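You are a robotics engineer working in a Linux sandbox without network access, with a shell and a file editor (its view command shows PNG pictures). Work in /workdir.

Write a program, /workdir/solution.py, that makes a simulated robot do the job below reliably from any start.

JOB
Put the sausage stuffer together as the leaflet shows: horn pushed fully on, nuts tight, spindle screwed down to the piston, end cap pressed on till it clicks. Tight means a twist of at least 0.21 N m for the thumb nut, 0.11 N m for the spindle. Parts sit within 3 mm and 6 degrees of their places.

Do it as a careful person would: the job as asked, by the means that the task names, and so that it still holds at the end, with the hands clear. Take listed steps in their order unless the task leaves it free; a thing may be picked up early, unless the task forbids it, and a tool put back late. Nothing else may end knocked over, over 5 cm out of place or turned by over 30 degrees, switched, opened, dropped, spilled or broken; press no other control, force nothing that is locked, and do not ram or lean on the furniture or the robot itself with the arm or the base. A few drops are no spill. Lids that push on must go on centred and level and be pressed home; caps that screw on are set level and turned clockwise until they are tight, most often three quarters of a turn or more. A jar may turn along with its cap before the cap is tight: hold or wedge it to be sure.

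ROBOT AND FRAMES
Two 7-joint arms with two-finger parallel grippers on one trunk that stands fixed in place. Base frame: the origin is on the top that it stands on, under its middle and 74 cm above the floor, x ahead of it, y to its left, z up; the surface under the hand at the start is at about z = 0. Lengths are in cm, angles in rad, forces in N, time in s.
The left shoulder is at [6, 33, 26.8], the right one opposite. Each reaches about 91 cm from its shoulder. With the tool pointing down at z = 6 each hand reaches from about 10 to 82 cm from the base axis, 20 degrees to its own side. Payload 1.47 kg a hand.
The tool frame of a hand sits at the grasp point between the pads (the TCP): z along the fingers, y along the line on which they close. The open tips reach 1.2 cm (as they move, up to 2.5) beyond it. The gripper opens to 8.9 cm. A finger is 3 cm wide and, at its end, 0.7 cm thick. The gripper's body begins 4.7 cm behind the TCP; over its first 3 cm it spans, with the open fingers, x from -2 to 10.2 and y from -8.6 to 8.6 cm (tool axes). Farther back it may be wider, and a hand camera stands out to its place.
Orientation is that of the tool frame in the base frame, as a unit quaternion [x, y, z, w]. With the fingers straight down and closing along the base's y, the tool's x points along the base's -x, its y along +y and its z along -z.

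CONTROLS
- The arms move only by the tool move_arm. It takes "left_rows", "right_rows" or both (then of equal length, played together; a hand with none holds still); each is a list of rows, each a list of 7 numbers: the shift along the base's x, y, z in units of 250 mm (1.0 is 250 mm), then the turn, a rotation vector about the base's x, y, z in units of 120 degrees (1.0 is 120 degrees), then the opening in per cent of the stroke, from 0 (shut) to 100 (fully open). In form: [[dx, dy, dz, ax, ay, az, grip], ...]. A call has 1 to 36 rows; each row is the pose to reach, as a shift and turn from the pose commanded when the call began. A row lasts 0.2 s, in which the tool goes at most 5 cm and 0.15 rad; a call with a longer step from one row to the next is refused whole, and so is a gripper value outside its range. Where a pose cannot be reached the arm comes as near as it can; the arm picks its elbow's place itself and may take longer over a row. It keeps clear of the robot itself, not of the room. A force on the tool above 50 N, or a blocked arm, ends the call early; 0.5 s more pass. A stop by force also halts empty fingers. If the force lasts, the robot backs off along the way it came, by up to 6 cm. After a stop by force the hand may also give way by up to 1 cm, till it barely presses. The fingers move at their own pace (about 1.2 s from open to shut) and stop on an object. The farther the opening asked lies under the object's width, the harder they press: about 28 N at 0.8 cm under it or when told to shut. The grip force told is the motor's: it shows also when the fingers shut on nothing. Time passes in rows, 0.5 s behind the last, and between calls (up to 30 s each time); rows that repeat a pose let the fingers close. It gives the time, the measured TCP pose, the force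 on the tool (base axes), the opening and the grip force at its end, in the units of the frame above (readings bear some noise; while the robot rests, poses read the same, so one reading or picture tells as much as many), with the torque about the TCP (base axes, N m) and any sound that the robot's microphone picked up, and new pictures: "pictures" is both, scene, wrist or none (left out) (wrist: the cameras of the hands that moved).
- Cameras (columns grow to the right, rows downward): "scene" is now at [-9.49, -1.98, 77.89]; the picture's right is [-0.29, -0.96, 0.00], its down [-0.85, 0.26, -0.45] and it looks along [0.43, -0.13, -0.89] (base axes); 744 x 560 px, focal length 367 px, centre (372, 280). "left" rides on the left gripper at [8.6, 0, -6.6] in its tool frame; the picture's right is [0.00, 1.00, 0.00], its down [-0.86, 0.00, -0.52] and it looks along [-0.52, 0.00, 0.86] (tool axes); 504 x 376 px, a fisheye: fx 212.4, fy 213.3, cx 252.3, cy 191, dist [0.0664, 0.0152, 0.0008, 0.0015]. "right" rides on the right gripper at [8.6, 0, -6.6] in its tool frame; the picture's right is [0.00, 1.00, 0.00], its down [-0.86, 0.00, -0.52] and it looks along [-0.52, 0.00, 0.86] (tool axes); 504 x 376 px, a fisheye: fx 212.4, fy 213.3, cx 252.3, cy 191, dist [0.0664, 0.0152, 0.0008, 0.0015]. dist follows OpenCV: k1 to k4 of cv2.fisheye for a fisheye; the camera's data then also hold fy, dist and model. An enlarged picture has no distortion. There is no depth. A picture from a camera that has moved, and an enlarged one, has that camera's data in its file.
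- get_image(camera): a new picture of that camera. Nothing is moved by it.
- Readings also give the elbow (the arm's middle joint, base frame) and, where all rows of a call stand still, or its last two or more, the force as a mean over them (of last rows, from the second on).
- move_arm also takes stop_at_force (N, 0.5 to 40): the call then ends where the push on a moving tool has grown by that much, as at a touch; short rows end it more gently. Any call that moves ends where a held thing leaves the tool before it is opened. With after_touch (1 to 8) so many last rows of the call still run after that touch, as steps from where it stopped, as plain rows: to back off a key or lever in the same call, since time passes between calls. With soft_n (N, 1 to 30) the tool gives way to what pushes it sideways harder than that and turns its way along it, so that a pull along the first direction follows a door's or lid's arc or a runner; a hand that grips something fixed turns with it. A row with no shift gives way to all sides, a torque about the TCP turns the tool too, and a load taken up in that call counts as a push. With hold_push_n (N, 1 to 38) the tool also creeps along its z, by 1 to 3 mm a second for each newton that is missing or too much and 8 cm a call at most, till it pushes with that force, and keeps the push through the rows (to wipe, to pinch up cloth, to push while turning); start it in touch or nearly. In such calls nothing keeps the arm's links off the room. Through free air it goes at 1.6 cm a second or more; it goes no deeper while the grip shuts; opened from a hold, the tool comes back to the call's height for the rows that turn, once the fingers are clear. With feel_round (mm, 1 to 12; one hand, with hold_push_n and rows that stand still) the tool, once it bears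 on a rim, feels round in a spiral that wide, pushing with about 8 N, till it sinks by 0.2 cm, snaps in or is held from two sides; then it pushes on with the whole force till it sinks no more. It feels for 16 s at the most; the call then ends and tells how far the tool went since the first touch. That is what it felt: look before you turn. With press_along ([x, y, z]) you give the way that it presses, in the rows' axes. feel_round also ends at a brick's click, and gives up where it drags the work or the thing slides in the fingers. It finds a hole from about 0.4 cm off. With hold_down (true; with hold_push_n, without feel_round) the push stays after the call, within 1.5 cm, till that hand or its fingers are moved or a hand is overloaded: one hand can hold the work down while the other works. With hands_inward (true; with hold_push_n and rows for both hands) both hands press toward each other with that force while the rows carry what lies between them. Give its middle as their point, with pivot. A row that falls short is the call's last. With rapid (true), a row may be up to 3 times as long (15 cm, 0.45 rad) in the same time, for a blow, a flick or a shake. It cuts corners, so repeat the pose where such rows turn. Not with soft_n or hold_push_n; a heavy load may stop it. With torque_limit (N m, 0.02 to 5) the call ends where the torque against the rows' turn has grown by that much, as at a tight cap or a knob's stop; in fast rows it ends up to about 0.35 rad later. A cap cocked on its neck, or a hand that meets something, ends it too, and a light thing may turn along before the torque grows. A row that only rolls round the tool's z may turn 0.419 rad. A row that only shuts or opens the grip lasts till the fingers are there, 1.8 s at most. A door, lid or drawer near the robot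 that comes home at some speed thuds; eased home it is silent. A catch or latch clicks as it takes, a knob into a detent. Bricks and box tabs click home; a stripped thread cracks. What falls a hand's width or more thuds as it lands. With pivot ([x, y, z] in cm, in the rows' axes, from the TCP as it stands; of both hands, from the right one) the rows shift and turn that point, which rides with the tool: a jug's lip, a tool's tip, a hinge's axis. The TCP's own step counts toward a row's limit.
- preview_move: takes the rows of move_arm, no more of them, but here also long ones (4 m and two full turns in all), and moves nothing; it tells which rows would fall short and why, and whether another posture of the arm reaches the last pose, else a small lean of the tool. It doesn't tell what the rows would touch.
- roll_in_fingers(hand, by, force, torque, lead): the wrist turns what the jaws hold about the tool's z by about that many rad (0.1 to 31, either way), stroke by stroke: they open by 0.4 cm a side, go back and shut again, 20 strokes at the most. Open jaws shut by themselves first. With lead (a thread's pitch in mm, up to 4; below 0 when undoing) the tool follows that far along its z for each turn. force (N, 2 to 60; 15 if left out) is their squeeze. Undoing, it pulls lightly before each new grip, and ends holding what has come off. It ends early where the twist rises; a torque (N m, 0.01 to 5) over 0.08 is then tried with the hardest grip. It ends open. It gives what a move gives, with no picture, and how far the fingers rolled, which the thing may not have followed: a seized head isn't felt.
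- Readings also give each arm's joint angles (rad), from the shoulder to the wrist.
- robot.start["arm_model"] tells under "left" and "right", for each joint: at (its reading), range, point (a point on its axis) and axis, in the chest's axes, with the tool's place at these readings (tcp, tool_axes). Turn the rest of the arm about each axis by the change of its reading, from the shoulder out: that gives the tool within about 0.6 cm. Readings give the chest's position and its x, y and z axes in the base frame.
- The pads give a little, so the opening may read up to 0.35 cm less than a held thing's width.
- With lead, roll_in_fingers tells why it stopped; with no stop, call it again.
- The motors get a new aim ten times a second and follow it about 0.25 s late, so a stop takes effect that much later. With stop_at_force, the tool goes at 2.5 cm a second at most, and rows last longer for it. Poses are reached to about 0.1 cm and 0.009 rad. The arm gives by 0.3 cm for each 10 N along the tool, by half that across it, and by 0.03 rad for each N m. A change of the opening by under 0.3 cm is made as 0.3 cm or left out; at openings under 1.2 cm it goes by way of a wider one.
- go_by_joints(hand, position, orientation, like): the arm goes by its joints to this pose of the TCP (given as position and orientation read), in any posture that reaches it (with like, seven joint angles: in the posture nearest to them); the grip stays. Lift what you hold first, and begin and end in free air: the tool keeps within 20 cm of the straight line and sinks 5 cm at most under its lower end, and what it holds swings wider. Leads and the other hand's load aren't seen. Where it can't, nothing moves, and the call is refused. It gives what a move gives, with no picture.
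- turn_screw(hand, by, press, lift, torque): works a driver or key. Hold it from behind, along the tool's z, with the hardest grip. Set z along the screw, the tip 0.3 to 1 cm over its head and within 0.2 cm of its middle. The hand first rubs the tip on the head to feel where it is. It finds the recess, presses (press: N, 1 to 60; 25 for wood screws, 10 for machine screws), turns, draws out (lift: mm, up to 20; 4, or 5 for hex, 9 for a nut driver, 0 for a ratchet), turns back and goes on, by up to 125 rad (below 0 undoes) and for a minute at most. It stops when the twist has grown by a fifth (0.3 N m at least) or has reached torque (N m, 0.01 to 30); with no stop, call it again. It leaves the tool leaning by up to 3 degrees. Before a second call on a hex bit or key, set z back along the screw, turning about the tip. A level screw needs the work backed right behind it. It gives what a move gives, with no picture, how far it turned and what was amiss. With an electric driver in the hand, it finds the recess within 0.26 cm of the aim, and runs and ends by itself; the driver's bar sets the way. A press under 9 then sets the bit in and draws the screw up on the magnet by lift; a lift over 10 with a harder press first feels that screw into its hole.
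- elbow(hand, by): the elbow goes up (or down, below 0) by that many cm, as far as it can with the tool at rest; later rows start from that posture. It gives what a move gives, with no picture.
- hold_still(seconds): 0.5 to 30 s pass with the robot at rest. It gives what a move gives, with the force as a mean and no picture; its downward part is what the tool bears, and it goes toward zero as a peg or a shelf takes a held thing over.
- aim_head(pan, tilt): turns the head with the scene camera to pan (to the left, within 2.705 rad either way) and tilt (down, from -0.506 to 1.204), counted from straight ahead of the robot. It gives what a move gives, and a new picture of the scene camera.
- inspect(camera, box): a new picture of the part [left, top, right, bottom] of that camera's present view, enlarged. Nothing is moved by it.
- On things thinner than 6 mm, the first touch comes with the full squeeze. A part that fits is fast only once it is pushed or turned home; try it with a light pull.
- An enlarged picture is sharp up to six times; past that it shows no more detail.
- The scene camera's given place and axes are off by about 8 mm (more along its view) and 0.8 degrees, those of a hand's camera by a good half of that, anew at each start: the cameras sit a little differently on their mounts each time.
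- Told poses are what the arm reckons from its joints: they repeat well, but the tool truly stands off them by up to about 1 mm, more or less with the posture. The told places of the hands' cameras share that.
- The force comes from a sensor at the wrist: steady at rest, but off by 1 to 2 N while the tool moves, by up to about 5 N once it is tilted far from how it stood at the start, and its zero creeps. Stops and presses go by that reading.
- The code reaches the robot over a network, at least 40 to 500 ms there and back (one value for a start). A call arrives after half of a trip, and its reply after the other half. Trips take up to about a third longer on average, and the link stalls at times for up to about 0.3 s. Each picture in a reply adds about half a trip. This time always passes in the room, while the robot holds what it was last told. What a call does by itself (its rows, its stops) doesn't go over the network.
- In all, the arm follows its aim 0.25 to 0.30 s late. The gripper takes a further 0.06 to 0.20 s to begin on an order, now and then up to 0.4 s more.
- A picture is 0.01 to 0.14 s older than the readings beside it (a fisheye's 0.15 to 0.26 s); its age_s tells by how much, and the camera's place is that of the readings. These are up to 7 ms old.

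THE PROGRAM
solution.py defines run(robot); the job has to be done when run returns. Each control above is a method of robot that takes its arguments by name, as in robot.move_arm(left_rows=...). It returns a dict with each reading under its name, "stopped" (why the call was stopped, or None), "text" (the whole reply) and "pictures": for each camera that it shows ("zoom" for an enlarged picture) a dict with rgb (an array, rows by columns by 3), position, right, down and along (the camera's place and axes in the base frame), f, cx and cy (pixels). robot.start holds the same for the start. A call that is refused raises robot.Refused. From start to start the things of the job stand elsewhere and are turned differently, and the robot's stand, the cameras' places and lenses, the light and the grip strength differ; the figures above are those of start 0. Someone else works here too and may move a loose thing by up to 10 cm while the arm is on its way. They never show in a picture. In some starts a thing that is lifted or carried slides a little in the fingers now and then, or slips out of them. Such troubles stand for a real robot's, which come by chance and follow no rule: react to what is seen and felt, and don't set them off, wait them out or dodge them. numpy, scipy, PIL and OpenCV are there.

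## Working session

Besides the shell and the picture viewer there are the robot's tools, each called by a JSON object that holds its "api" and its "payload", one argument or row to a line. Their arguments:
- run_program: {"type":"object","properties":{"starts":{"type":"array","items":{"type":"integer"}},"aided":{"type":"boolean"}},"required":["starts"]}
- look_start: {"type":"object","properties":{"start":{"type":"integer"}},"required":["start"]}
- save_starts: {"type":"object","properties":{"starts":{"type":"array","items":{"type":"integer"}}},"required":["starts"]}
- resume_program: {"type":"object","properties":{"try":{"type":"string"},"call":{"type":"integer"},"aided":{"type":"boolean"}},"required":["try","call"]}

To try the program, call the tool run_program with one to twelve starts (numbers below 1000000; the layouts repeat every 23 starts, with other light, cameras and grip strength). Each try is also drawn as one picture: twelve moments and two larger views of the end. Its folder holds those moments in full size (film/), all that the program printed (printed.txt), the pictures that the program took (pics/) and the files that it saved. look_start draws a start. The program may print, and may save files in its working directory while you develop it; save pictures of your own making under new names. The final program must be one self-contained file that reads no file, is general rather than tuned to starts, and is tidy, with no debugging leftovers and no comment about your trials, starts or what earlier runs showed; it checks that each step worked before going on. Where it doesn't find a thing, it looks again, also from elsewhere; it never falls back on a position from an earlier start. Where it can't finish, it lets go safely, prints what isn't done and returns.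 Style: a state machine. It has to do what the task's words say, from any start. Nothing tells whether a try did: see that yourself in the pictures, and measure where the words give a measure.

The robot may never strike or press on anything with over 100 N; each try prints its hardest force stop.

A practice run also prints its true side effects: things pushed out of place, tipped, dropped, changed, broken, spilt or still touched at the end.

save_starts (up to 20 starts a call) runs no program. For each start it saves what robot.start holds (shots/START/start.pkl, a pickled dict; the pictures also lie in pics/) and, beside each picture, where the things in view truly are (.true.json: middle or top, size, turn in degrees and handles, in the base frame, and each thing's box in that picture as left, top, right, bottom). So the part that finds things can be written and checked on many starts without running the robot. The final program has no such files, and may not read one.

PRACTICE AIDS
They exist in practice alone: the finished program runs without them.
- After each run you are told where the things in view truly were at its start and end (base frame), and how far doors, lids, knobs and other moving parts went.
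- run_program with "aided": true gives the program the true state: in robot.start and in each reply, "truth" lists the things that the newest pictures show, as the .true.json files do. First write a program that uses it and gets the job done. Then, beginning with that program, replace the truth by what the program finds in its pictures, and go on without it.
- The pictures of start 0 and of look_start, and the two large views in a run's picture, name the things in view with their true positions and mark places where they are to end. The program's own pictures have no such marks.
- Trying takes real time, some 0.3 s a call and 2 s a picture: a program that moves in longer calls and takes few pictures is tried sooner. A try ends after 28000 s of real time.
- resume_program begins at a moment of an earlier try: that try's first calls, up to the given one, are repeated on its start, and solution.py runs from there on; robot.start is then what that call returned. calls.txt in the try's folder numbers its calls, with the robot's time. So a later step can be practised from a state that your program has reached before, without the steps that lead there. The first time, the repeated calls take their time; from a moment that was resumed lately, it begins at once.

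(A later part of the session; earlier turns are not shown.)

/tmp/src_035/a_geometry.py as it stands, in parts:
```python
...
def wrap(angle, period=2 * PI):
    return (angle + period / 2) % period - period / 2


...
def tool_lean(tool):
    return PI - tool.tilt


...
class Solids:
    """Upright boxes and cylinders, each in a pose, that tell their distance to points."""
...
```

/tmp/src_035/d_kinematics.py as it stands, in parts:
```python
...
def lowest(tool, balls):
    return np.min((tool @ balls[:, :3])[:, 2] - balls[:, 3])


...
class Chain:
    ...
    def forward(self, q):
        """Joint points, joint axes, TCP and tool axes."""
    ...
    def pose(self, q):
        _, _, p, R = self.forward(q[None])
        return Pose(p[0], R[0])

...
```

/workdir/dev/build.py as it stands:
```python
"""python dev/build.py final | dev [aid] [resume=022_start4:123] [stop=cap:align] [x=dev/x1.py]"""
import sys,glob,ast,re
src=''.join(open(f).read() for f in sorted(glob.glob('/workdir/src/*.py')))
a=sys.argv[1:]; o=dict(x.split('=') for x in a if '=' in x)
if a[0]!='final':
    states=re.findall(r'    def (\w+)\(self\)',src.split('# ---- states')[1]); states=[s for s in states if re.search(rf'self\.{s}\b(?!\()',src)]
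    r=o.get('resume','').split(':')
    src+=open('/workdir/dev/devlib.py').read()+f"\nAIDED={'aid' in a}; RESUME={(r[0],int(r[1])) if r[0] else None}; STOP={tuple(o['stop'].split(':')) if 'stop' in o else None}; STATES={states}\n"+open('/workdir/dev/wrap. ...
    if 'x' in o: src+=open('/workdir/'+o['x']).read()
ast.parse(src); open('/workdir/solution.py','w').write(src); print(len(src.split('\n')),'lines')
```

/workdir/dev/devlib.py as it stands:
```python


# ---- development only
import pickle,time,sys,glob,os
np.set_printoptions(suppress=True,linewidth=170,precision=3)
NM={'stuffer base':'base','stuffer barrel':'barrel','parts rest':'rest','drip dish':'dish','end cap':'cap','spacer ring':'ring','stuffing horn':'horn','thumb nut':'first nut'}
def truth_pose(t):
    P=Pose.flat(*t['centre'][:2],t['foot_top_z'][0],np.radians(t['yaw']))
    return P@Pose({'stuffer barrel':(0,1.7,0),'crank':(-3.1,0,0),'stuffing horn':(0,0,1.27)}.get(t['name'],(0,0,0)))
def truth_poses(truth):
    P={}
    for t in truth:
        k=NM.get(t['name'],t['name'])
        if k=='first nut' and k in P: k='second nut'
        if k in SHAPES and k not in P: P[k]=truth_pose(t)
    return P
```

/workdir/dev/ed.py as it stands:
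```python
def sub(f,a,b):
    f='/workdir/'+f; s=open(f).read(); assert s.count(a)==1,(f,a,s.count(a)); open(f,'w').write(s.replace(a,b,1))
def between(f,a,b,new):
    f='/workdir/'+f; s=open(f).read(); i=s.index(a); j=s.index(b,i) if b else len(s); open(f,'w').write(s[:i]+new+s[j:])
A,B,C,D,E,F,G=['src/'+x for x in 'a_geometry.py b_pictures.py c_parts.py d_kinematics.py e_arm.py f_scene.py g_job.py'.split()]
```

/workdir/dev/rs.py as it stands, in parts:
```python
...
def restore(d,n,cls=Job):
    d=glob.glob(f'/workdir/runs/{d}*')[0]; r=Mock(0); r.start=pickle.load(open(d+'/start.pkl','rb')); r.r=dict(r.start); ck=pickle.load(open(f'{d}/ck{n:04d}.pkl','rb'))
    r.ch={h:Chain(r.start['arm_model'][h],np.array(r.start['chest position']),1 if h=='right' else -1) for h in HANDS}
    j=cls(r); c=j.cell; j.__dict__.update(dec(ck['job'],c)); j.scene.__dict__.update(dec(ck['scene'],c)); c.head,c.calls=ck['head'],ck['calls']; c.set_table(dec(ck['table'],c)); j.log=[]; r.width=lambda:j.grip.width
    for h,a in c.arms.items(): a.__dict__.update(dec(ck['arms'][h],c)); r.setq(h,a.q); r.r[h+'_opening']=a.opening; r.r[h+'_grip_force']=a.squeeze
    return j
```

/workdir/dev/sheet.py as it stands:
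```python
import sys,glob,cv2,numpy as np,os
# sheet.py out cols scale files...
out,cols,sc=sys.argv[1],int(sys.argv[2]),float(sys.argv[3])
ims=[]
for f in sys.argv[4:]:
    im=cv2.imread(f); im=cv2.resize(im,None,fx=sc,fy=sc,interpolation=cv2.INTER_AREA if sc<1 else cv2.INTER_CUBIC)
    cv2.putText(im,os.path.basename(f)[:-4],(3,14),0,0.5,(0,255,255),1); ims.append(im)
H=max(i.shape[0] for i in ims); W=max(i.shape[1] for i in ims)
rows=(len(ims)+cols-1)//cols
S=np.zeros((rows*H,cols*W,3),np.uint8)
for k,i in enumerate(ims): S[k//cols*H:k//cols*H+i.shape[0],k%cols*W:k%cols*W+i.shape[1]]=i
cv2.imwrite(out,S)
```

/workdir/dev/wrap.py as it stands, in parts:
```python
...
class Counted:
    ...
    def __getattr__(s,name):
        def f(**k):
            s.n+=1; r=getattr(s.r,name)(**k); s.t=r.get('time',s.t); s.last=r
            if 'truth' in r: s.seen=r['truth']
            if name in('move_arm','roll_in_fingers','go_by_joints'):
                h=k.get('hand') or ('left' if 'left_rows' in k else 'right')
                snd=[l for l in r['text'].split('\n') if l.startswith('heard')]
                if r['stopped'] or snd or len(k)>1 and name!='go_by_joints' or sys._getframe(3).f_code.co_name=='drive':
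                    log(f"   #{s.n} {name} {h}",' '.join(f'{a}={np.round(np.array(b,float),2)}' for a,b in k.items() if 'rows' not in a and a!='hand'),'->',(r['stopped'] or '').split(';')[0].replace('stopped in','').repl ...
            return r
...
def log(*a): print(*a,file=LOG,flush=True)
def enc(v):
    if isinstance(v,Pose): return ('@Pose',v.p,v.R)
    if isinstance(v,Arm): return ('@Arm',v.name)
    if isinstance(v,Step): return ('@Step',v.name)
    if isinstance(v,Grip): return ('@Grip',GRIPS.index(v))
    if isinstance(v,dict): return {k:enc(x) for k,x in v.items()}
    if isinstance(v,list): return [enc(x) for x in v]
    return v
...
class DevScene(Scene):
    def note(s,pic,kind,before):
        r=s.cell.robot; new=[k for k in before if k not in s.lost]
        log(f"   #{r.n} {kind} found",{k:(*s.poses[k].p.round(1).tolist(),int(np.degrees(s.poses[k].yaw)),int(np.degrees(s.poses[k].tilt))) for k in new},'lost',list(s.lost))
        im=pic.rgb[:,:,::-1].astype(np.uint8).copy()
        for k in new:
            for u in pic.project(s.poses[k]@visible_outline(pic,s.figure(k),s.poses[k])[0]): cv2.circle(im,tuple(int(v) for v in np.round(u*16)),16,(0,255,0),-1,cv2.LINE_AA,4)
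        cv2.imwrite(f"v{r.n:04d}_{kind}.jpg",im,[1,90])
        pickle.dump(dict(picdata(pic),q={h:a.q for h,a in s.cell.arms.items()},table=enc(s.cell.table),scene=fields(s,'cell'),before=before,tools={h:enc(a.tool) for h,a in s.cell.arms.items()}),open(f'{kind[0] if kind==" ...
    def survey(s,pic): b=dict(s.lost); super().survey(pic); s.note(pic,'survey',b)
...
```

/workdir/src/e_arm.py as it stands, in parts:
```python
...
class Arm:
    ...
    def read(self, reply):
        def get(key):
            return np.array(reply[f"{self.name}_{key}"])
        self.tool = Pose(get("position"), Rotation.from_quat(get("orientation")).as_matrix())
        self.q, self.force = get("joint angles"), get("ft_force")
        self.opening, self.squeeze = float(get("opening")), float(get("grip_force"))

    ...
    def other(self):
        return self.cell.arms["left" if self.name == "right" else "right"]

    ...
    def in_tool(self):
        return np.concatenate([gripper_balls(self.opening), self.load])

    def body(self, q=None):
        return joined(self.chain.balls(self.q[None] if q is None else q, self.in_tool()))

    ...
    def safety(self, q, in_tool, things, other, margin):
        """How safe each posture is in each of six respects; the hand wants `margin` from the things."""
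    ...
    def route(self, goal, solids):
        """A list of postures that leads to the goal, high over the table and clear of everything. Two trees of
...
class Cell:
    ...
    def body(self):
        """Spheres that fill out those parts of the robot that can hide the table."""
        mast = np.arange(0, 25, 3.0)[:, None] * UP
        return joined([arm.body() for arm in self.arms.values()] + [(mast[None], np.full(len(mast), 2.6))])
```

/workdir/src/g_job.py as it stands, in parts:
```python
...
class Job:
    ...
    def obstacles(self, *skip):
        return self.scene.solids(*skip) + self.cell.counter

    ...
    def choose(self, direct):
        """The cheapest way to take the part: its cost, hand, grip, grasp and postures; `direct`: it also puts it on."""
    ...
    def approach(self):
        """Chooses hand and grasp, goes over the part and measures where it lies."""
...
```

```bash
cd /workdir && python - <<'E'
exec(open('dev/ed.py').read())
sub('dev/wrap.py',"before=before,","before=enc(before),")
E
cat runs/036_start102/log.txt | cut -c1-220 | tail -40; python dev/build.py dev x=dev/x4.py
```

```text
#0 t=0 real=0 dish survey 
   #11 survey found {'base': (19.8, 9.6, 0.0, -85, 0), 'leaflet': (59.5, 17.1, 0.0, -88, 0)} lost ['dish', 'barrel', 'piston', 'crossbar', 'first nut', 'second nut', 'ring', 'crank', 'cap', 'rest']
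#11 t=8 real=23 dish calibrate 
   #16 calibrate sup 0.71 d [0.06 0.39 0.4 ] [-0.2  0.1 -0.4] at [20.18  9.6   0.4 ] -86.3
   #20 calibrate sup 0.75 d [-0.03  0.84  0.31] [ 0.1  0.1 -0. ] at [20.63  9.72  0.31] -86.3
   #24 calibrate sup 0.77 d [0.44 0.98 0.31] [ 0.2 -0.3 -0.1] at [20.79  9.26  0.31] -86.4
   #28 calibrate sup 0.77 d [0.56 0.57 0.3 ] [-0.1 -0.4 -0. ] at [20.39  9.11  0.3 ] -86.4
#29 t=32 real=47 dish calibrate left
   #37 calibrate sup 0.70 d [-0.28  0.24 -0.09] [0.4 0.1 0.3] at [20.7   9.71 -0.09] -86.0
   #41 calibrate sup 0.67 d [ 0.23  0.22 -0.03] [ 0.  -0.4  0.1] at [20.71  9.2  -0.03] -85.9
   #45 calibrate sup 0.73 d [ 0.26 -0.29  0.01] [-0.6 -0.3 -0. ] at [20.21  9.13  0.01] -86.0
   #49 calibrate sup 0.80 d [-0.23 -0.31 -0.05] [-0.2  0.3 -0. ] at [20.15  9.62 -0.05] -86.0
#50 t=55 real=73 dish survey right
   #62 survey found {'dish': (14.5, -8.9, 0.0, 0, 0), 'piston': (43.8, -25.5, 0.0, 0, 0), 'crossbar': (41.8, 3.7, 0.0, 119, 0), 'first nut': (28.4, -27.0, 0.0, 0, 0), 'second nut': (33.9, -34.8, 0.0, 0, 0), 'ring': (41.6
#62 t=65 real=106 dish seek right
#62 t=65 real=106 dish hunt right
   #67 hunt found {'barrel': (27.8, -16.4, 0.0, 153, 0)} lost []
#67 t=88 real=123 dish seek right
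===== dish {'mode': 'lift', 'row': 2}
#67 t=88 real=123 dish seek right
#67 t=88 real=123 dish approach right
   #72 see_lying sup 0.80 d [-0.07 -0.02  0.  ] [0. 0. 0.] at [14.38 -8.91  0.  ] 0.0
#72 t=96 real=129 dish take left
   #73 move_arm left stop_at_force=8.0 ->  [14.35 -8.85  6.84] F [0.1, -0.1, 0.1] M [0.01, 0.0, 0.0] open 6.61 0.0
   #74 see_lying sup 0.04 d [-0.12  0.19  0.  ] [0. 0. 0.] at [14.27 -8.71  0.  ] 0.0
   TROUBLE it isn't where it was
#74 t=101 real=133 dish recover left
#76 t=103 real=135 dish seek left
#76 t=103 real=135 dish hunt left
   #80 hunt found {'dish': (12.3, -4.3, 0.0, 0, 0)} lost []
2288 lines
```

{"api": "run_program", "payload": {
  "starts": [100,101,102],
  "aided": true
}}

```text
start 100: the program ran to its end; ended at 1137 s after 587 calls; force stops 0; side effects: none; picture: runs/037_start100/film.png
truly, at the start (base frame, cm): stuffer base middle [16.1, 10.3, 7.9], turned -92.0 degrees; drip dish middle [17.6, -14.4, 1.1], turned 107.0 degrees; stuffer barrel middle [31.6, -1.1, 5.0], turned 175.0 degrees; stuffing horn middle [22.2, 31.1, 2.7], turned -86.0 degrees; piston middle [29.7, -13.5, 2.1], turned 76.0 degrees; crossbar middle [44.5, -4.7, 0.6], turned -70.0 degrees; spacer ring middle [31.5, 51.6, 0.4], turned -51.0 degrees; crank middle [27.6, 39.1, 2.2], turned -160.0 degrees; thumb nut middle [38.7, -24.8, 0.7], turned 106.0 degrees; thumb nut middle [44.9, -18.1, 0.7], turned -18.0 degrees; spindle middle [22.6, 24.6, 6.6], turned -86.0 degrees; end cap middle [42.3, 22.0, 0.9], turned 25.0 degrees; leaflet middle [61.2, 5.9, 13.3], turned -88.0 degrees; parts rest middle [22.3, 28.1, 1.6], turned -86.0 degrees
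truly, at the end (base frame, cm): 
first  cap ring crossb dish barrel second crank spindl piston horn

start 101: the program ran to its end; ended at 1015 s after 651 calls; force stops 0; side effects: st nut was dropped, not set down; st nut was dropped, not set down; st crank was dropped, not set down; st barrel was dropped, not set down; picture: runs/037_start101/film.png
truly, at the start (base frame, cm): stuffer base middle [34.7, -10.6, 7.9], turned -90.0 degrees; drip dish middle [46.1, -41.7, 1.1], turned 60.0 degrees; stuffer barrel middle [11.3, -8.5, 5.0], turned -115.0 degrees; stuffing horn middle [30.3, 8.6, 2.7], turned -90.0 degrees; piston middle [39.3, -31.2, 2.1], turned 62.0 degrees; crossbar middle [23.1, -27.4, 0.6], turned -5.0 degrees; spacer ring middle [20.3, 4.1, 0.4], turned -109.0 degrees; crank middle [30.4, 21.0, 2.2], turned -65.0 degrees; thumb nut middle [38.1, -23.8, 0.7], turned -43.0 degrees; thumb nut middle [39.2, -49.2, 0.7], turned 67.0 degrees; spindle middle [30.2, 2.1, 6.6], turned -90.0 degrees; end cap middle [38.0, 20.9, 0.9], turned 49.0 degrees; parts rest middle [30.2, 5.6, 1.6], turned -90.0 degrees; leaflet middle [60.4, -12.5, 13.3], turned -90.0 degrees
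truly, at the end (base frame, cm): stuffer base middle [34.7, -10.6, 7.9], turned -90.0 degrees; drip dish middle [49.4, -35.4, 1.9], turned 55.0 degrees; stuffer barrel middle [8.8, -6.0, 2.4], turned -46.0 degrees; stuffing horn middle [48.7, 10.1, 1.2], turned 148.0 degrees; piston middle [40.6, -34.0, 2.1], turned 49.0 degrees; crossbar middle [51.8, 20.3, 0.6], turned 92.0 degrees; spacer ring middle [19.6, -1.4, 0.4], turned -134.0 degrees; crank middle [41.6, -13.1, 2.6], turned 160.0 degrees; thumb nut middle [31.1, -25.0, 0.7], turned -123.0 degrees; thumb nut middle [47.1, -37.4, 0.7], turned 72.0 degrees; spindle middle [30.2, 2.1, 6.6], turned -92.0 degrees; end cap middle [43.1, 6.9, 0.9], turned 141.0 degrees; leaflet middle [60.4, -12.5, 13.3], turned -90.0 degrees; parts rest middle [30.2, 5.6, 1.6], turned -90.0 degrees
Not found: dish
crossb barrel!! second piston cap horn dish!! first  ring spindl crank!!

start 102: the program ran to its end; ended at 1331 s after 839 calls; force stops 0; side effects: st barrel was dropped, not set down; st nut was dropped, not set down; st nut was dropped, not set down; st crank was dropped, not set down; picture: runs/037_start102/film.png
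truly, at the start (base frame, cm): stuffer base middle [20.5, 9.4, 7.9], turned -86.0 degrees; drip dish middle [14.4, -8.9, 1.1], turned 2.0 degrees; stuffer barrel middle [28.6, -14.9, 5.0], turned 151.0 degrees; stuffing horn middle [26.3, 32.8, 2.7], turned -61.0 degrees; piston middle [43.7, -25.7, 2.1], turned -120.0 degrees; crossbar middle [41.8, 3.6, 0.6], turned -61.0 degrees; spacer ring middle [41.8, 49.1, 0.4], turned 23.0 degrees; crank middle [27.1, 50.8, 2.2], turned 2.0 degrees; thumb nut middle [28.3, -27.1, 0.7], turned -17.0 degrees; thumb nut middle [33.8, -34.9, 0.7], turned 93.0 degrees; spindle middle [29.4, 27.1, 6.6], turned -61.0 degrees; end cap middle [42.5, 20.4, 0.9], turned -121.0 degrees; leaflet middle [60.2, 16.7, 13.3], turned -89.0 degrees; parts rest middle [27.7, 30.1, 1.6], turned -61.0 degrees
truly, at the end (base frame, cm): 
Not done: crossbar
dish piston spindl cap horn!! second ring first  crank crossb!! barrel
```

```bash
cd /workdir && for s in 100 101 102; do echo "--- $s"; grep -E "=====|TROUBLE|DROPPED" runs/037_start$s/log.txt | grep -v "{'mode" | cut -c1-200; done
```

```text
--- 100
   DROPPED transit at [ 37.2 -11.7  18.1] lean 0.03
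===== RESULT first nut transit ok troubles 1 relays 1 t 84 [([32.1, -11.3, 0.7], [0.0, 1.4], 135.0), ([44.9, -18.1, 0.7], [0.0, 1.4], -18.0)]
   DROPPED lift at [37.1 21.4 13.9] lean 0.0
   TROUBLE dropped
===== RESULT cap transit ok troubles 1 relays 0 t 68 [([37.7, 21.6, 0.9], [0.0, 1.7], 24.0)]
   DROPPED transit at [23.8 12.1 20.6] lean 0.0
===== RESULT ring transit ok troubles 1 relays 1 t 94 [([27.4, 17.4, 0.4], [0.0, 0.8], -174.0)]
   DROPPED lift at [44.5 -4.7 15.7] lean 0.0
   TROUBLE dropped
===== RESULT crossbar lift ok troubles 1 relays 0 t 29 []
   DROPPED transit at [17.7 -5.1 21.3] lean 0.02
===== RESULT dish transit ok troubles 1 relays 1 t 80 []
   TROUBLE it isn't where it was
   DROPPED lift at [ 30.9 -26.6  23. ] lean 0.01
   TROUBLE dropped
   TROUBLE it isn't where it was
===== RESULT barrel transit ok troubles 3 relays 1 t 217 []
   DROPPED lift at [ 44.9 -18.   15.8] lean 0.0
   TROUBLE dropped
===== RESULT second nut lift ok troubles 1 relays 0 t 29 []
   DROPPED transit at [28.6 18.  20.9] lean 0.01
   TROUBLE it isn't where it was
   TROUBLE it isn't where it was
===== RESULT crank transit ok troubles 3 relays 1 t 189 []
   DROPPED lift at [22.6 24.7 23. ] lean 0.0
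   TROUBLE dropped
===== RESULT spindle lift ok troubles 1 relays 0 t 44 []
   TROUBLE it isn't where it was
   DROPPED lift at [ 25.9 -14.6  18.4] lean 0.0
   TROUBLE dropped
   TROUBLE it isn't where it was
===== RESULT piston lift ok troubles 3 relays 0 t 93 []
   DROPPED lift at [22.3 31.  17.5] lean 0.3
   TROUBLE dropped
===== RESULT horn lift ok troubles 1 relays 1 t 85 []
--- 101
   DROPPED lift at [51.9 20.3 13.8] lean 0.01
   TROUBLE dropped
===== RESULT crossbar transit ok troubles 1 relays 0 t 79 [([51.8, 20.3, 0.6], [0.0, 1.2], 92.0)]
   DROPPED transit at [28.  -9.9 26.6] lean 0.01
   TROUBLE the left arm doesn't keep to its route
   TROUBLE the left arm doesn't keep to its route
   TROUBLE the left arm doesn't keep to its route
   TROUBLE the left arm doesn't keep to its route
   TROUBLE the left arm doesn't keep to its route
   TROUBLE the left arm doesn't keep to its route
   TROUBLE the left arm doesn't keep to its route
   TROUBLE the left arm doesn't keep to its route
   TROUBLE the left arm doesn't keep to its route
===== RESULT barrel transit FAILED troubles 10 relays 0 t 121 [([8.8, -6.0, 2.4], [-2.1, 6.9], -46.0)]
   DROPPED transit at [ 44.5 -26.2  19.7] lean 0.01
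===== RESULT second nut transit ok troubles 1 relays 0 t 70 [([38.1, -23.8, 0.7], [0.0, 1.4], -43.0), ([46.8, -35.9, 0.7], [0.0, 1.4], 77.0)]
   DROPPED lift at [ 39.3 -31.2  18.4] lean 0.0
   TROUBLE dropped
   TROUBLE it isn't where it was
===== RESULT piston lift ok troubles 2 relays 0 t 41 [([40.9, -32.8, 2.1], [0.0, 4.2], 56.0)]
   DROPPED lift at [42.9  5.3 12. ] lean 0.01
   TROUBLE dropped
===== RESULT cap transit ok troubles 1 relays 0 t 73 [([43.1, 6.9, 0.9], [0.0, 1.7], 141.0)]
   DROPPED transit at [30.6  1.1 23.1] lean 0.0
===== RESULT horn transit ok troubles 1 relays 0 t 52 [([48.7, 10.1, 1.2], [-0.7, 3.0], 148.0)]
   DROPPED transit at [ 46.5 -30.3  23.7] lean 0.01
   TROUBLE it isn't where it was
===== RESULT dish transit FAILED troubles 2 relays 0 t 192 [([47.7, -36.0, 2.5], [1.4, 3.6], 63.0)]
   DROPPED transit at [ 45.7 -23.9  20.9] lean 0.01
   TROUBLE it lies too badly for this grasp
   TROUBLE the hand doesn't get down to it: stopped in row 4 (left hand): the force on the tool changed by as much as was asked; the commanded pose now lies on the row's line, as far along as the tool
===== RESULT first nut transit ok troubles 3 relays 1 t 124 [([44.7, -31.7, 0.7], [0.0, 1.4], 103.0), ([46.8, -35.8, 0.7], [0.0, 1.4], 76.0)]
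   TROUBLE it isn't where it was
   DROPPED lift at [19.5 -1.2 15.7] lean 0.0
   TROUBLE dropped
===== RESULT ring transit ok troubles 2 relays 0 t 93 [([19.6, -1.4, 0.4], [0.0, 0.8], -134.0)]
   DROPPED lift at [30.2  2.2 21.1] lean 0.0
   TROUBLE dropped
===== RESULT spindle lift ok troubles 1 relays 0 t 25 [([30.2, 2.1, 6.6], [0.8, 12.4], -92.0)]
   DROPPED transit at [ 39.3 -10.4  20.9] lean 0.01
   TROUBLE neither hand can take it
   TROUBLE neither hand can take it
   TROUBLE neither hand can take it
   TROUBLE neither hand can take it
   TROUBLE neither hand can take it
   TROUBLE neither hand can take it
   TROUBLE neither hand can take it
   TROUBLE neither hand can take it
   TROUBLE neither hand can take it
===== RESULT crank transit FAILED troubles 10 relays 0 t 54 [([41.6, -13.1, 2.6], [0.8, 4.4], 160.0)]
--- 102
   DROPPED lift at [14.4 -8.9 14.6] lean 0.0
   TROUBLE dropped
===== RESULT dish lift ok troubles 1 relays 0 t 24 [([14.5, -9.8, 1.1], [0.0, 2.2], 0.0)]
   DROPPED lift at [ 43.7 -25.6  18.4] lean 0.01
   TROUBLE dropped
===== RESULT piston lift ok troubles 1 relays 0 t 27 [([45.7, -25.0, 2.1], [0.0, 4.2], -122.0)]
   TROUBLE it isn't where it was
   DROPPED lift at [27.6 -2.5 16.1] lean 0.01
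   TROUBLE dropped
   TROUBLE it isn't where it was
===== RESULT spindle transit ok troubles 3 relays 0 t 123 [([24.8, -7.1, 1.2], [-1.3, 3.7], 139.0)]
   DROPPED lift at [42.6 20.4 15.8] lean 0.0
   TROUBLE dropped
   TROUBLE it isn't where it was
===== RESULT cap lift ok troubles 2 relays 1 t 88 [([42.7, 19.2, 1.1], [-0.4, 2.7], -169.0)]
   DROPPED transit at [25.   9.8 21.1] lean 0.35
   TROUBLE it isn't where it was
   TROUBLE it lies too badly for this grasp
   TROUBLE it isn't where it was
   TROUBLE it isn't where it was
   TROUBLE it lies too badly for this grasp
   TROUBLE it isn't where it was
   TROUBLE it lies too badly for this grasp
   TROUBLE neither hand can take it
   TROUBLE neither hand can take it
===== RESULT horn transit FAILED troubles 10 relays 0 t 162 [([23.4, 8.8, 4.3], [0.8, 7.9], 88.0)]
   DROPPED transit at [ 39.9 -18.2  19.6] lean 0.0
   TROUBLE it isn't where it was
===== RESULT second nut transit ok troubles 2 relays 2 t 154 [([28.3, -27.1, 0.7], [0.0, 1.4], -17.0), ([38.9, -32.9, 0.7], [0.0, 1.4], -111.0)]
   DROPPED transit at [42.2 32.5 18. ] lean 0.01
===== RESULT ring transit ok troubles 1 relays 0 t 42 []
   DROPPED transit at [28.9 -2.4 24.1] lean 0.0
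===== RESULT first nut transit ok troubles 1 relays 1 t 91 []
   DROPPED transit at [33.6 31.5 18.4] lean 0.0
   TROUBLE it isn't where it was
   TROUBLE it lies too badly for this grasp
===== RESULT crank transit ok troubles 3 relays 2 t 164 []
===== RESULT crossbar transit FAILED troubles 10 relays 0 t 74 []
   TROUBLE it isn't where it was
   TROUBLE it isn't where it was
   TROUBLE it isn't where it was
   DROPPED transit at [25.6 -6.3 25.6] lean 0.01
===== RESULT barrel transit ok troubles 4 relays 1 t 220 []
```

```bash
cd /workdir && awk '/===== barrel/,/RESULT barrel/' runs/037_start101/log.txt | cut -c1-260 | head -50; cat runs/037_start101/printed.txt | head; awk '/===== crossbar/,/RESULT crossbar/' runs/037_start102/log.txt | cut -c1-260 | head -40
```

```text
===== barrel {'mode': 'transit', 'row': 8}
#105 t=170 real=196 barrel seek left
#105 t=170 real=196 barrel approach left
   #110 see_lying sup 0.70 d [-0.02  0.02  0.  ] [ 0.   0.  -0.7] at [12.81 -9.12  0.  ] -0.7
#110 t=178 real=204 barrel take left
   #111 move_arm left stop_at_force=8.0 ->  [12.72 -9.13 13.59] F [0.1, 0.1, 0.5] M [-0.02, 0.01, 0.01] open 7.36 0.0
   #112 see_lying sup 0.78 d [-0.03  0.01  0.  ] [0.  0.  0.1] at [12.78 -9.11  0.  ] 0.1
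   #113 move_arm left stop_at_force=8.0 ->  [12.71 -9.11 10.14] F [0.0, 0.0, 0.5] M [-0.01, -0.01, 0.0] open 7.36 0.1
   #120 move_arm left  ->  [28.02 -9.87 26.58] F [-0.1, 0.4, 0.3] M [-0.07, -0.02, 0.0] open 7.56 0.0 heard: thud
   DROPPED transit at [28.  -9.9 26.6] lean 0.01
   TRUTH [([8.8, -6.0, 2.4], [-2.1, 6.9], -46.0)]
#122 t=203 real=230 barrel recover left
#124 t=206 real=232 barrel seek left
#124 t=206 real=232 barrel hunt left
   #128 hunt found {} lost ['barrel']
#128 t=211 real=242 barrel seek left
#128 t=211 real=242 barrel survey left
   #139 survey found {'barrel': (11.4, -1.4, 3.0, 23, 90)} lost []
#139 t=225 real=269 barrel seek left
#139 t=225 real=269 barrel approach left
   TROUBLE the left arm doesn't keep to its route
#150 t=255 real=290 barrel recover left
#152 t=258 real=291 barrel seek left
#152 t=258 real=291 barrel approach left
   TROUBLE the left arm doesn't keep to its route
#157 t=262 real=295 barrel recover left
#159 t=265 real=297 barrel seek left
#159 t=265 real=297 barrel approach left
   TROUBLE the left arm doesn't keep to its route
#163 t=266 real=299 barrel recover left
#165 t=269 real=300 barrel seek left
#165 t=269 real=300 barrel approach left
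   TROUBLE the left arm doesn't keep to its route
#169 t=271 real=302 barrel recover left
#171 t=273 real=304 barrel seek left
#171 t=273 real=304 barrel approach left
   TROUBLE the left arm doesn't keep to its route
#175 t=275 real=306 barrel recover left
#177 t=277 real=307 barrel seek left
#177 t=277 real=307 barrel approach left
   TROUBLE the left arm doesn't keep to its route
#181 t=279 real=309 barrel recover left
#183 t=281 real=310 barrel seek left
#183 t=281 real=310 barrel approach left
   TROUBLE the left arm doesn't keep to its route
#187 t=283 real=312 barrel recover left
#189 t=286 real=313 barrel seek left
#189 t=286 real=313 barrel approach left
   TROUBLE the left arm doesn't keep to its route
#193 t=287 real=316 barrel recover left
Not found: dish
crossb barrel!! second piston cap horn dish!! first  ring spindl crank!!
===== crossbar {'mode': 'transit', 'row': 16}
#676 t=1037 real=1054 crossbar seek left
#676 t=1037 real=1054 crossbar approach left
   #683 see_lying sup 0.73 d [ 0.02 -0.14  0.  ] [0. 0. 0.] at [41.81  3.59  0.  ] 0.0
#683 t=1046 real=1062 crossbar take right
   #684 move_arm right stop_at_force=8.0 ->  [41.78  3.52  6.17] F [-0.3, 0.3, 0.1] M [-0.02, -0.04, 0.0] open 4.58 0.0
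   #685 see_lying sup 0.71 d [0.02 0.04 0.  ] [ 0.   0.  -0.1] at [41.83  3.63  0.  ] -0.1
   #686 move_arm right stop_at_force=8.0 ->  [41.85  3.65  2.71] F [-0.1, 0.0, 0.0] M [0.02, -0.02, 0.0] open 4.58 0.1
#693 t=1064 real=1082 crossbar recover right
#694 t=1065 real=1084 crossbar seek right
#696 t=1068 real=1087 crossbar recover right
#697 t=1069 real=1088 crossbar seek right
#699 t=1071 real=1091 crossbar recover right
#700 t=1072 real=1093 crossbar seek right
#702 t=1075 real=1096 crossbar recover right
#703 t=1076 real=1098 crossbar seek right
#705 t=1078 real=1101 crossbar recover right
#706 t=1080 real=1102 crossbar seek right
#708 t=1082 real=1106 crossbar recover right
#709 t=1083 real=1107 crossbar seek right
#711 t=1086 real=1111 crossbar recover right
#712 t=1087 real=1112 crossbar seek right
#714 t=1089 real=1115 crossbar recover right
#715 t=1090 real=1117 crossbar seek right
#717 t=1093 real=1120 crossbar recover right
#718 t=1094 real=1121 crossbar seek right
#720 t=1096 real=1125 crossbar give_up right
#720 t=1096 real=1125 crossbar unload right
   #722 move_arm right stop_at_force=3.0 ->  row 19 (right hand): force [24.89  9.76  8.88] F [-0.1, -0.3, -1.7] M [0.08, -0.02, 0.0] open 3.18 24.8
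#724 t=1108 real=1139 crossbar finish right
   TRUTH []
===== RESULT crossbar transit FAILED troubles 10 relays 0 t 74 []
```

```bash
cd /workdir && sed -n '140,166p' runs/037_start101/calls.txt | cut -c1-330; echo; sed -n '688,702p' runs/037_start102/calls.txt | cut -c1-250; cat dev/rs.py; cat dev/ld.py
```

```text
140 239.6 s move_arm
141 241.4 s go_by_joints
142 243.9 s go_by_joints
143 247.7 s go_by_joints
144 249.3 s go_by_joints
145 251.3 s go_by_joints
146 253.4 s go_by_joints
147 255.2 s go_by_joints
148 256.9 s move_arm
149 258.2 s move_arm
150 259.7 s move_arm
151 262.3 s go_by_joints
152 263.7 s move_arm
153 265.1 s move_arm
154 266.5 s move_arm
155 268.2 s move_arm
156 269.2 s move_arm
157 270.6 s move_arm
158 272.3 s move_arm
159 273.3 s move_arm
160 274.6 s move_arm
161 276.3 s move_arm
162 277.3 s move_arm
163 278.7 s move_arm
164 280.4 s move_arm
165 281.4 s move_arm
166 282.8 s move_arm

688 1057.4 s move_arm
689 1058.6 s go_by_joints
690 1061.2 s move_arm
691 1062.2 s go_by_joints
692 1063.0 s move_arm
693 1064.0 s go_by_joints
694 1065.3 s move_arm
695 1066.5 s move_arm
696 1067.5 s go_by_joints
697 1068.8 s move_arm
698 1070.1 s move_arm
699 1071.1 s go_by_joints
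700 1072.4 s move_arm
701 1073.6 s move_arm
702 1074.7 s go_by_joints
"""restore(run_start, n) -> Job on a Mock robot, at that checkpoint"""
import sys; _a=sys.argv; sys.argv=['x']; __name__='lib'
exec(open('/workdir/dev/mock.py').read()); sys.argv=_a
GRIPS=[g for s in STEPS for g in (s.grip,*s.spare,*RESCUES.get(s.name,()))]
_w=open('/workdir/dev/wrap.py').read(); exec(_w[_w.index('def dec('):_w.index('def fields')])
def restore(d,n,cls=Job):
    d=glob.glob(f'/workdir/runs/{d}*')[0]; r=Mock(0); r.start=pickle.load(open(d+'/start.pkl','rb')); r.r=dict(r.start); ck=pickle.load(open(f'{d}/ck{n:04d}.pkl','rb'))
    r.ch={h:Chain(r.start['arm_model'][h],np.array(r.start['chest position']),1 if h=='right' else -1) for h in HANDS}
    j=cls(r); c=j.cell; j.__dict__.update(dec(ck['job'],c)); j.scene.__dict__.update(dec(ck['scene'],c)); c.head,c.calls=ck['head'],ck['calls']; c.set_table(dec(ck['table'],c)); j.log=[]; r.width=lambda:j.grip.width
    for h,a in c.arms.items(): a.__dict__.update(dec(ck['arms'][h],c)); r.setq(h,a.q); r.r[h+'_opening']=a.opening; r.r[h+'_grip_force']=a.squeeze
    return j
import pickle,sys,time,glob
for f in sorted(glob.glob('/workdir/src/*.py'))+['/workdir/dev/devlib.py']: exec(compile(open(f).read(),f,'exec'))
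def dec(v):
    if isinstance(v,tuple) and v and isinstance(v[0],str) and v[0]=='@Pose': return Pose(v[1],v[2])
    if isinstance(v,dict): return {k:dec(x) for k,x in v.items()}
    if isinstance(v,list): return [dec(x) for x in v]
    return v
def load(f):
    s=dec(pickle.load(open(f,'rb'))); R=s['camera'][1]
    s['pic']=Picture(dict(rgb=s['rgb'],position=s['camera'][0],right=R[:,0],down=R[:,1],along=R[:,2],f=s['f'],cx=s['centre'][0]+.5,cy=s['centre'][1]+.5))
    for k in('pose','tool'):
        if k in s: s[k]=Pose(*s[k])
    return s
def dots(p,sh,pose,scr=(),sc=1,col=(0,255,0),im=None):
    if im is None: im=cv2.resize(p.rgb[:,:,::-1].astype(np.uint8),None,fx=sc,fy=sc,interpolation=cv2.INTER_CUBIC).copy()
    for u in p.project(pose@visible_outline(p,sh,pose,scr)[0]): cv2.circle(im,tuple(int(v) for v in np.round(((u+.5)*sc-.5)*16)),14,col,-1,cv2.LINE_AA,4)
    return im
def sheet(ims,cols,name='s'):
    H=max(i.shape[0] for i in ims); W=max(i.shape[1] for i in ims); O=np.zeros((-(-len(ims)//cols)*H,cols*W,3),np.uint8)
    for k,i in enumerate(ims): O[k//cols*H:k//cols*H+i.shape[0],k%cols*W:k%cols*W+i.shape[1]]=i
    cv2.imwrite(f'/workdir/pics/{name}.png',O)
```

```bash
cd /workdir && cat > /tmp/t.py <<'E'
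exec(open('/workdir/dev/rs.py').read())
for d,n in (('037_start101',139),('037_start101',152),('037_start101',159),('037_start102',693),('037_start102',696)):
    j=restore(d,n); print(d,n)
    for h,a in j.cell.arms.items(): print(' ',h,a.q.round(2),a.tool.p.round(1),round(tool_lean(a.tool),2),'lowest',lowest(a.tool,a.in_tool()).round(1))
j=restore('037_start101',152)
c=j.choose(False); print(c[0],c[1].name,c[4].round(2))
a=c[1]; print(np.round(a.route(c[4][0],j.obstacles()),2))
print(a.safety(c[4],a.in_tool(),Solids(j.obstacles('barrel')),a.other.body(),.8).round(2))
print(a.chain.pose(c[4][0]).p, a.chain.forward(c[4][:1])[0].round(1))
E
OMP_NUM_THREADS=1 python /tmp/t.py
```

```text
037_start101 139
  left [ 1.05 -0.4   0.    1.   -0.    2.    2.22] [18.8 10.7 71.2] 0.54 lowest 67.8
  right [ 0.65 -0.4   0.01  1.    0.03  2.    2.3 ] [ 25.6 -16.5  71.2] 0.54 lowest 67.9
037_start101 152
  left [ 2.55  0.78 -0.83  0.76  0.19  2.29  2.33] [-18.3  -8.7  34. ] 0.62 lowest 31.5
  right [-0.62 -0.1  -0.06  0.69 -0.01  2.    2.3 ] [ 32.4 -55.2  72. ] 0.54 lowest 68.6
037_start101 159
  left [ 2.41  0.87 -0.9   0.72  0.24  2.35  1.12] [-12.  -11.1  32.5] 0.71 lowest 28.3
  right [-0.62 -0.1  -0.06  0.69 -0.01  2.    2.3 ] [ 32.4 -55.2  72. ] 0.54 lowest 68.6
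037_start102 693
  left [-0.36 -0.9   0.    2.    0.    2.    0.8 ] [21.  38.5 47.2] 0.04 lowest 44.7
  right [ 0.9   0.02  0.26  2.08 -0.    1.05 -1.21] [24.9  9.8 21. ] 0.0 lowest 18.5
037_start102 696
  left [-0.36 -0.9   0.    2.    0.    2.    0.8 ] [21.  38.5 47.2] 0.04 lowest 44.7
  right [ 0.89  0.01  0.27  2.08 -0.    1.05 -1.21] [25.   9.7 21. ] 0.0 lowest 18.5
17.592428351303724 left [[ 2.49  0.9  -1.1   1.49  0.28  1.9  -1.24]
 [ 2.51  1.16 -1.1   1.55  0.5   1.75 -1.28]]
[[ 2.55  0.78 -0.83  0.76  0.19  2.29  2.33]
 [ 2.49  0.9  -1.1   1.49  0.28  1.9  -1.24]]
[[17.27 24.5   0.83  0.56 26.89  6.9 ]
 [19.05 24.08  0.76  0.56 21.22  6.72]]
[ 4.115 -9.006 16.871] [[[  6.   33.   26.8]
  [  6.   33.   26.8]
  [-12.3  19.1  44.9]
  [-10.7  14.5  43.1]
  [ -6.7 -20.   37.6]
  [ -6.7 -20.   37.6]
  [ -0.6 -19.1  26.9]]]
```

```bash
cd /workdir && awk '/===== dish/,/RESULT dish/' runs/037_start101/log.txt | grep -E "found|see_|TRU|TROU" | cut -c1-160 | head -12; awk '/===== crank/,/RESULT crank/' runs/037_start101/log.txt | grep -E "found|see_|TRU" | cut -c1-160 | head; awk '/===== horn/,/RESULT horn/' runs/037_start102/log.txt | grep -E "found|see_|TRU|TROU" | cut -c1-160 | head -40
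```

```text
   #342 see_lying sup 0.79 d [-0.18 -0.06  0.  ] [0. 0. 0.] at [ 46.11 -41.66   0.  ] 0.0
   #344 see_lying sup 0.83 d [-0.04 -0.05  0.  ] [0. 0. 0.] at [ 46.07 -41.7    0.  ] 0.0
   TRUTH [([47.7, -36.0, 2.5], [1.4, 3.6], 63.0)]
   #356 hunt found {} lost ['dish']
   #365 survey found {'dish': (49.0, -36.5, 0.0, 0, 0)} lost []
   #370 see_lying sup 0.38 d [-0.67  0.95  0.  ] [0. 0. 0.] at [ 48.29 -35.59   0.  ] 0.0
   TROUBLE it isn't where it was
   #376 hunt found {} lost ['dish']
   #385 survey found {} lost ['dish']
   #390 hunt found {} lost ['dish']
   #394 hunt found {} lost ['dish']
   #398 hunt found {} lost ['dish']
   #624 see_lying sup 0.82 d [0.06 0.12 0.  ] [ 0.   0.  -0.2] at [29.02 23.92  0.  ] -0.2
   #626 see_lying sup 0.80 d [-0.02 -0.02  0.  ] [ 0.   0.  -0.1] at [29.  23.9  0. ] -0.1
   TRUTH [([41.6, -13.1, 2.6], [0.8, 4.4], 160.0)]
   #641 hunt found {'crank': (43.8, -15.9, 3.1, 158, 84)} lost []
   #298 see_lying sup 0.97 d [0.06 0.04 0.  ] [ 0.   0.  -0.1] at [26.3  32.78  2.67] -0.1
   #300 see_lying sup 0.96 d [0.   0.02 0.  ] [ 0.   0.  -0.1] at [26.3  32.8   2.67] -0.1
   TRUTH [([23.4, 8.8, 4.3], [0.8, 7.9], 88.0)]
   #314 hunt found {'horn': (23.3, 8.7, 2.9, -102, 5)} lost []
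   #322 see_lying sup 0.22 d [-0.06  0.03  0.01] [0.2 1.4 4.6] at [23.24  8.72  2.94] 4.6
   TROUBLE it isn't where it was
   #328 hunt found {'horn': (23.5, 9.1, 2.9, -115, 5)} lost []
   #335 see_lying sup 0.51 d [0.11 0.37 0.  ] [  0.4   0.7 -10.4] at [23.6   9.49  2.94] -10.4
   TROUBLE it lies too badly for this grasp
   #341 see_lying sup 0.19 d [ 1.72 -0.49  0.01] [-2.5 -3.2 -3.5] at [25.33  9.01  2.95] -3.5
   TROUBLE it isn't where it was
   #347 hunt found {'horn': (23.2, 8.7, 2.9, -102, 5)} lost []
   #355 see_lying sup 0.25 d [ 0.44  1.45 -0.  ] [ -0.3  -1.  -10.5] at [23.6  10.18  2.93] -10.5
   TROUBLE it isn't where it was
   #361 hunt found {'horn': (23.5, 9.1, 2.9, -115, 5)} lost []
   #368 see_lying sup 0.52 d [0.13 0.38 0.  ] [  0.1   0.2 -10.5] at [23.64  9.5   2.94] -10.5
   TROUBLE it lies too badly for this grasp
   #378 see_lying sup 0.20 d [-0.55 -0.3   0.  ] [-0.1 -0.1 10.4] at [23.09  9.2   2.95] 10.4
   TROUBLE it isn't where it was
   #385 hunt found {} lost ['horn']
   #393 survey found {'horn': (51.0, -0.2, 1.1, -177, 5)} lost []
   #398 see_lying sup 0.54 d [ 1.25  0.61 -0.  ] [-1.3 -0.1 -0.5] at [52.21  0.38  1.13] -0.5
   TROUBLE it lies too badly for this grasp
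   TROUBLE neither hand can take it
   TROUBLE neither hand can take it
```

```bash
cd /workdir && python dev/sheet.py pics/s.png 3 0.9 runs/037_start101/v0356_hunt.jpg runs/037_start101/v0370* runs/037_start101/v0641_hunt.jpg runs/037_start102/v0314_hunt.jpg runs/037_start102/v0335* runs/037_start102/v0398*
```

```text
(no output)
```

View /workdir/pics/s.png

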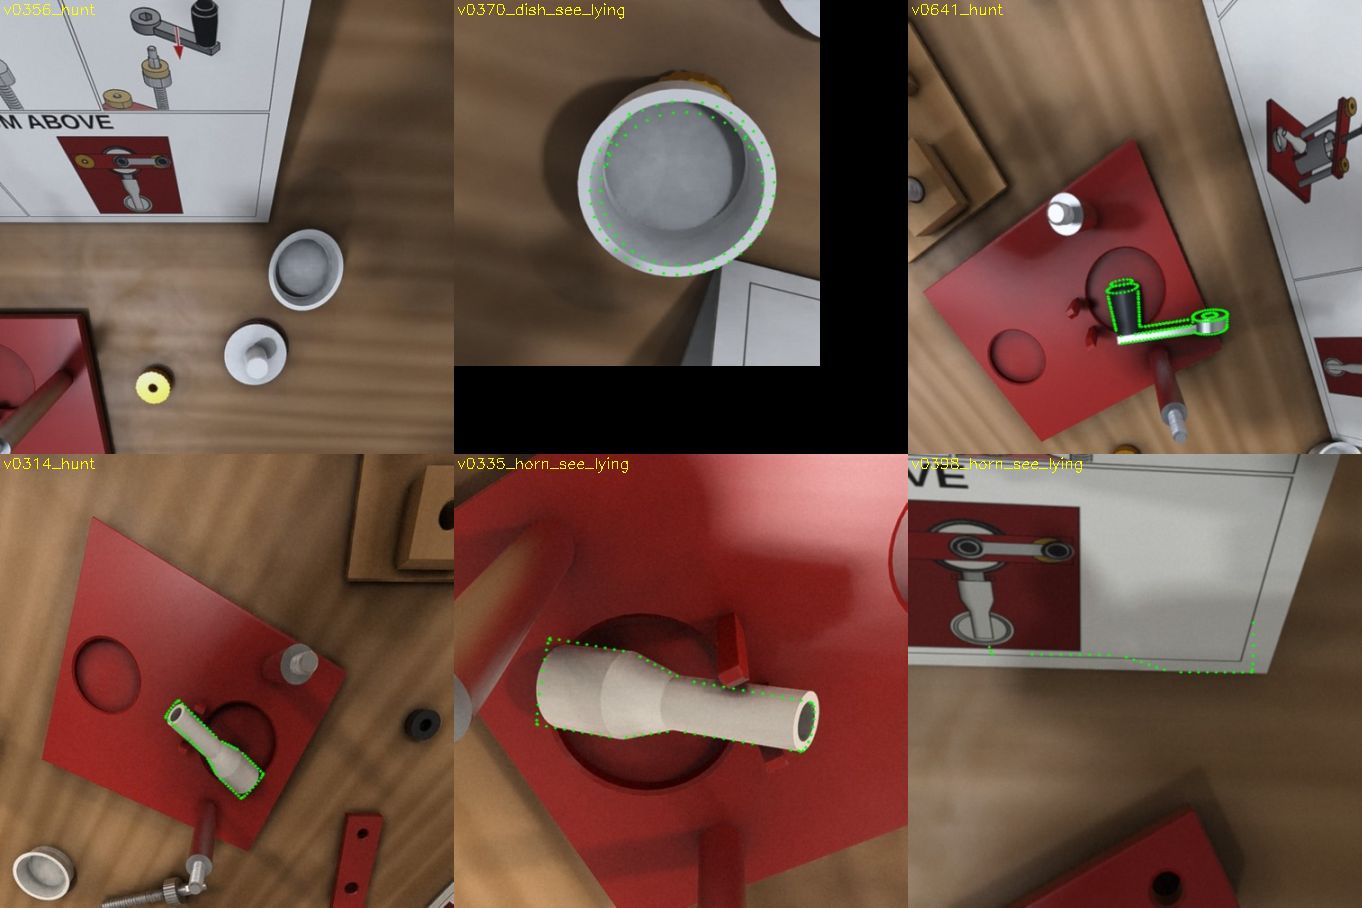

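```bash
cd /workdir && awk '/===== cap/,/RESULT cap/' runs/037_start102/log.txt | grep -E "found|see_|TRU|TROU|set_down" | cut -c1-160; python dev/sheet.py pics/s.png 4 0.65 $(ls runs/037_start102/v*_cap_*) 
```

```text
   #238 see_lying sup 0.83 d [ 0.08 -0.07  0.  ] [0. 0. 0.] at [42.53 20.38  0.  ] 0.0
   #240 see_lying sup 0.82 d [0.04 0.02 0.  ] [0. 0. 0.] at [42.58 20.4   0.  ] 0.0
   TROUBLE dropped
   TRUTH [([42.7, 19.2, 1.1], [-0.4, 2.7], -169.0)]
   #251 see_lying sup 0.23 d [ 0.09 -1.1   0.  ] [0. 0. 0.] at [42.67 19.3   0.  ] 0.0
   TROUBLE it isn't where it was
   #257 hunt found {'cap': (42.7, 18.5, 1.1, 93, 89)} lost []
   #263 see_lying sup 0.92 d [ 0.11  0.11 -0.01] [0.2 0.  7. ] at [42.82 18.61  1.09] 7.0
   #265 see_lying sup 0.85 d [-0.    0.01  0.02] [-0.8 -0.2  0.2] at [42.82 18.62  1.11] 0.2
#268 t=389 real=402 cap set_down left
   #279 see_load sup 0.77 d [0.05 0.03 0.12] [-0.  -2.6 -0.3] at [36.86 18.13 14.17] 89.2
   #290 see_lying sup 0.58 d [0.27 0.07 0.  ] [0. 0. 0.] at [37.19 18.31  0.  ] 0.0
```

View /workdir/pics/s.png

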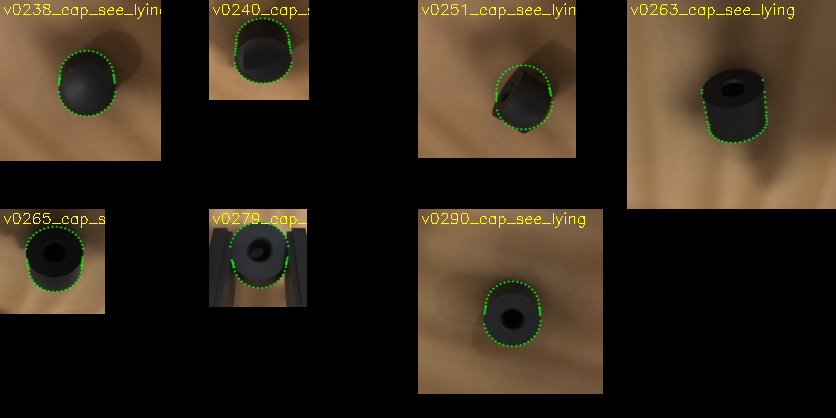

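```bash
cd /workdir && python - <<'E'
exec(open('dev/ed.py').read())
sub('dev/wrap.py',"s.n+=1; r=getattr(s.r,name)(**k); s.t","""try: r=getattr(s.r,name)(**k)
            except s.Refused as e: log('   REFUSED',name,np.round(k.get('position',0),1),np.round(k.get('like',0),2),str(e)[:200]); raise
            s.n+=1; s.t""")
E
cat > dev/x6.py <<'E'

def experiment(j):
    try: j.approach()
    except Trouble as e: print(e)
E
python dev/build.py dev x=dev/x6.py resume=037_start101:139; grep -c . runs/037_start101/calls.txt; grep -n "ck" /dev/null; ls runs/037_start101/ck01[3-6]*
```

```text
2238 lines
624
runs/037_start101/ck0139.pkl
runs/037_start101/ck0150.pkl
runs/037_start101/ck0152.pkl
runs/037_start101/ck0157.pkl
runs/037_start101/ck0159.pkl
runs/037_start101/ck0163.pkl
runs/037_start101/ck0165.pkl
runs/037_start101/ck0169.pkl
```

{"api": "resume_program", "payload": {
  "try": "037_start101",
  "call": 139,
  "aided": true
}}

```text
start 101: the program ran to its end; ended at 247 s after 11 calls; force stops 0; side effects: none; picture: runs/038_start101/film.png
truly, at the start (base frame, cm): stuffer base middle [34.7, -10.6, 7.9], turned -90.0 degrees; drip dish middle [46.1, -41.7, 1.1], turned 60.0 degrees; stuffer barrel middle [11.3, -8.5, 5.0], turned -115.0 degrees; stuffing horn middle [30.3, 8.6, 2.7], turned -90.0 degrees; piston middle [39.3, -31.2, 2.1], turned 62.0 degrees; crossbar middle [23.1, -27.4, 0.6], turned -5.0 degrees; spacer ring middle [20.3, 4.1, 0.4], turned -109.0 degrees; crank middle [30.4, 21.0, 2.2], turned -65.0 degrees; thumb nut middle [38.1, -23.8, 0.7], turned -43.0 degrees; thumb nut middle [39.2, -49.2, 0.7], turned 67.0 degrees; spindle middle [30.2, 2.1, 6.6], turned -90.0 degrees; end cap middle [38.0, 20.9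, 0.9], turned 49.0 degrees; parts rest middle [30.2, 5.6, 1.6], turned -90.0 degrees; leaflet middle [60.4, -12.5, 13.3], turned -90.0 degrees
truly, at the end (base frame, cm): stuffer base middle [34.7, -10.6, 7.9], turned -90.0 degrees; drip dish middle [46.1, -41.7, 1.1], turned 60.0 degrees; stuffer barrel middle [8.8, -6.0, 2.4], turned -46.0 degrees; stuffing horn middle [30.3, 8.6, 2.7], turned -90.0 degrees; piston middle [39.3, -31.2, 2.1], turned 62.0 degrees; crossbar middle [51.8, 20.3, 0.6], turned 92.0 degrees; spacer ring middle [20.3, 4.1, 0.4], turned -109.0 degrees; crank middle [30.4, 21.0, 2.2], turned -65.0 degrees; thumb nut middle [38.1, -23.8, 0.7], turned -43.0 degrees; thumb nut middle [39.2, -49.2, 0.7], turned 67.0 degrees; spindle middle [30.2, 2.1, 6.6], turned -90.0 degrees; end cap middle [38.0, 20.9, 0.9], turned 49.0 degrees
the left arm doesn't keep to its route
```

```bash
cd /workdir && cat runs/038_start101/log.txt | cut -c1-330
```

```text
#139 t=0 real=0 barrel approach left
   REFUSED go_by_joints [ 4.1 -9.  16.9] [ 2.49  0.9  -1.1   1.49  0.28  1.9   1.9 ] it found no way there; nothing moved
   REFUSED go_by_joints [ 4.1 -9.  16.9] [ 2.49  0.9  -1.1   1.49  0.28  1.9   1.9 ] it found no way there; nothing moved
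   REFUSED go_by_joints [ -7.6 -10.8  22. ] [ 2.58  0.82 -0.98  1.26  0.23  2.    2.13] it found no way there; nothing moved
   TROUBLE the left arm doesn't keep to its route
```

```bash
cd /workdir && python dev/sheet.py pics/s.png 10 0.55 $(ls runs/037_start10*/v*nut_see_lying* runs/035_start143/v*nut_see_lying*) ; python -c "
from PIL import Image; print(Image.open('/workdir/pics/s.png').size)"
```

```text
(2110, 1055)
```

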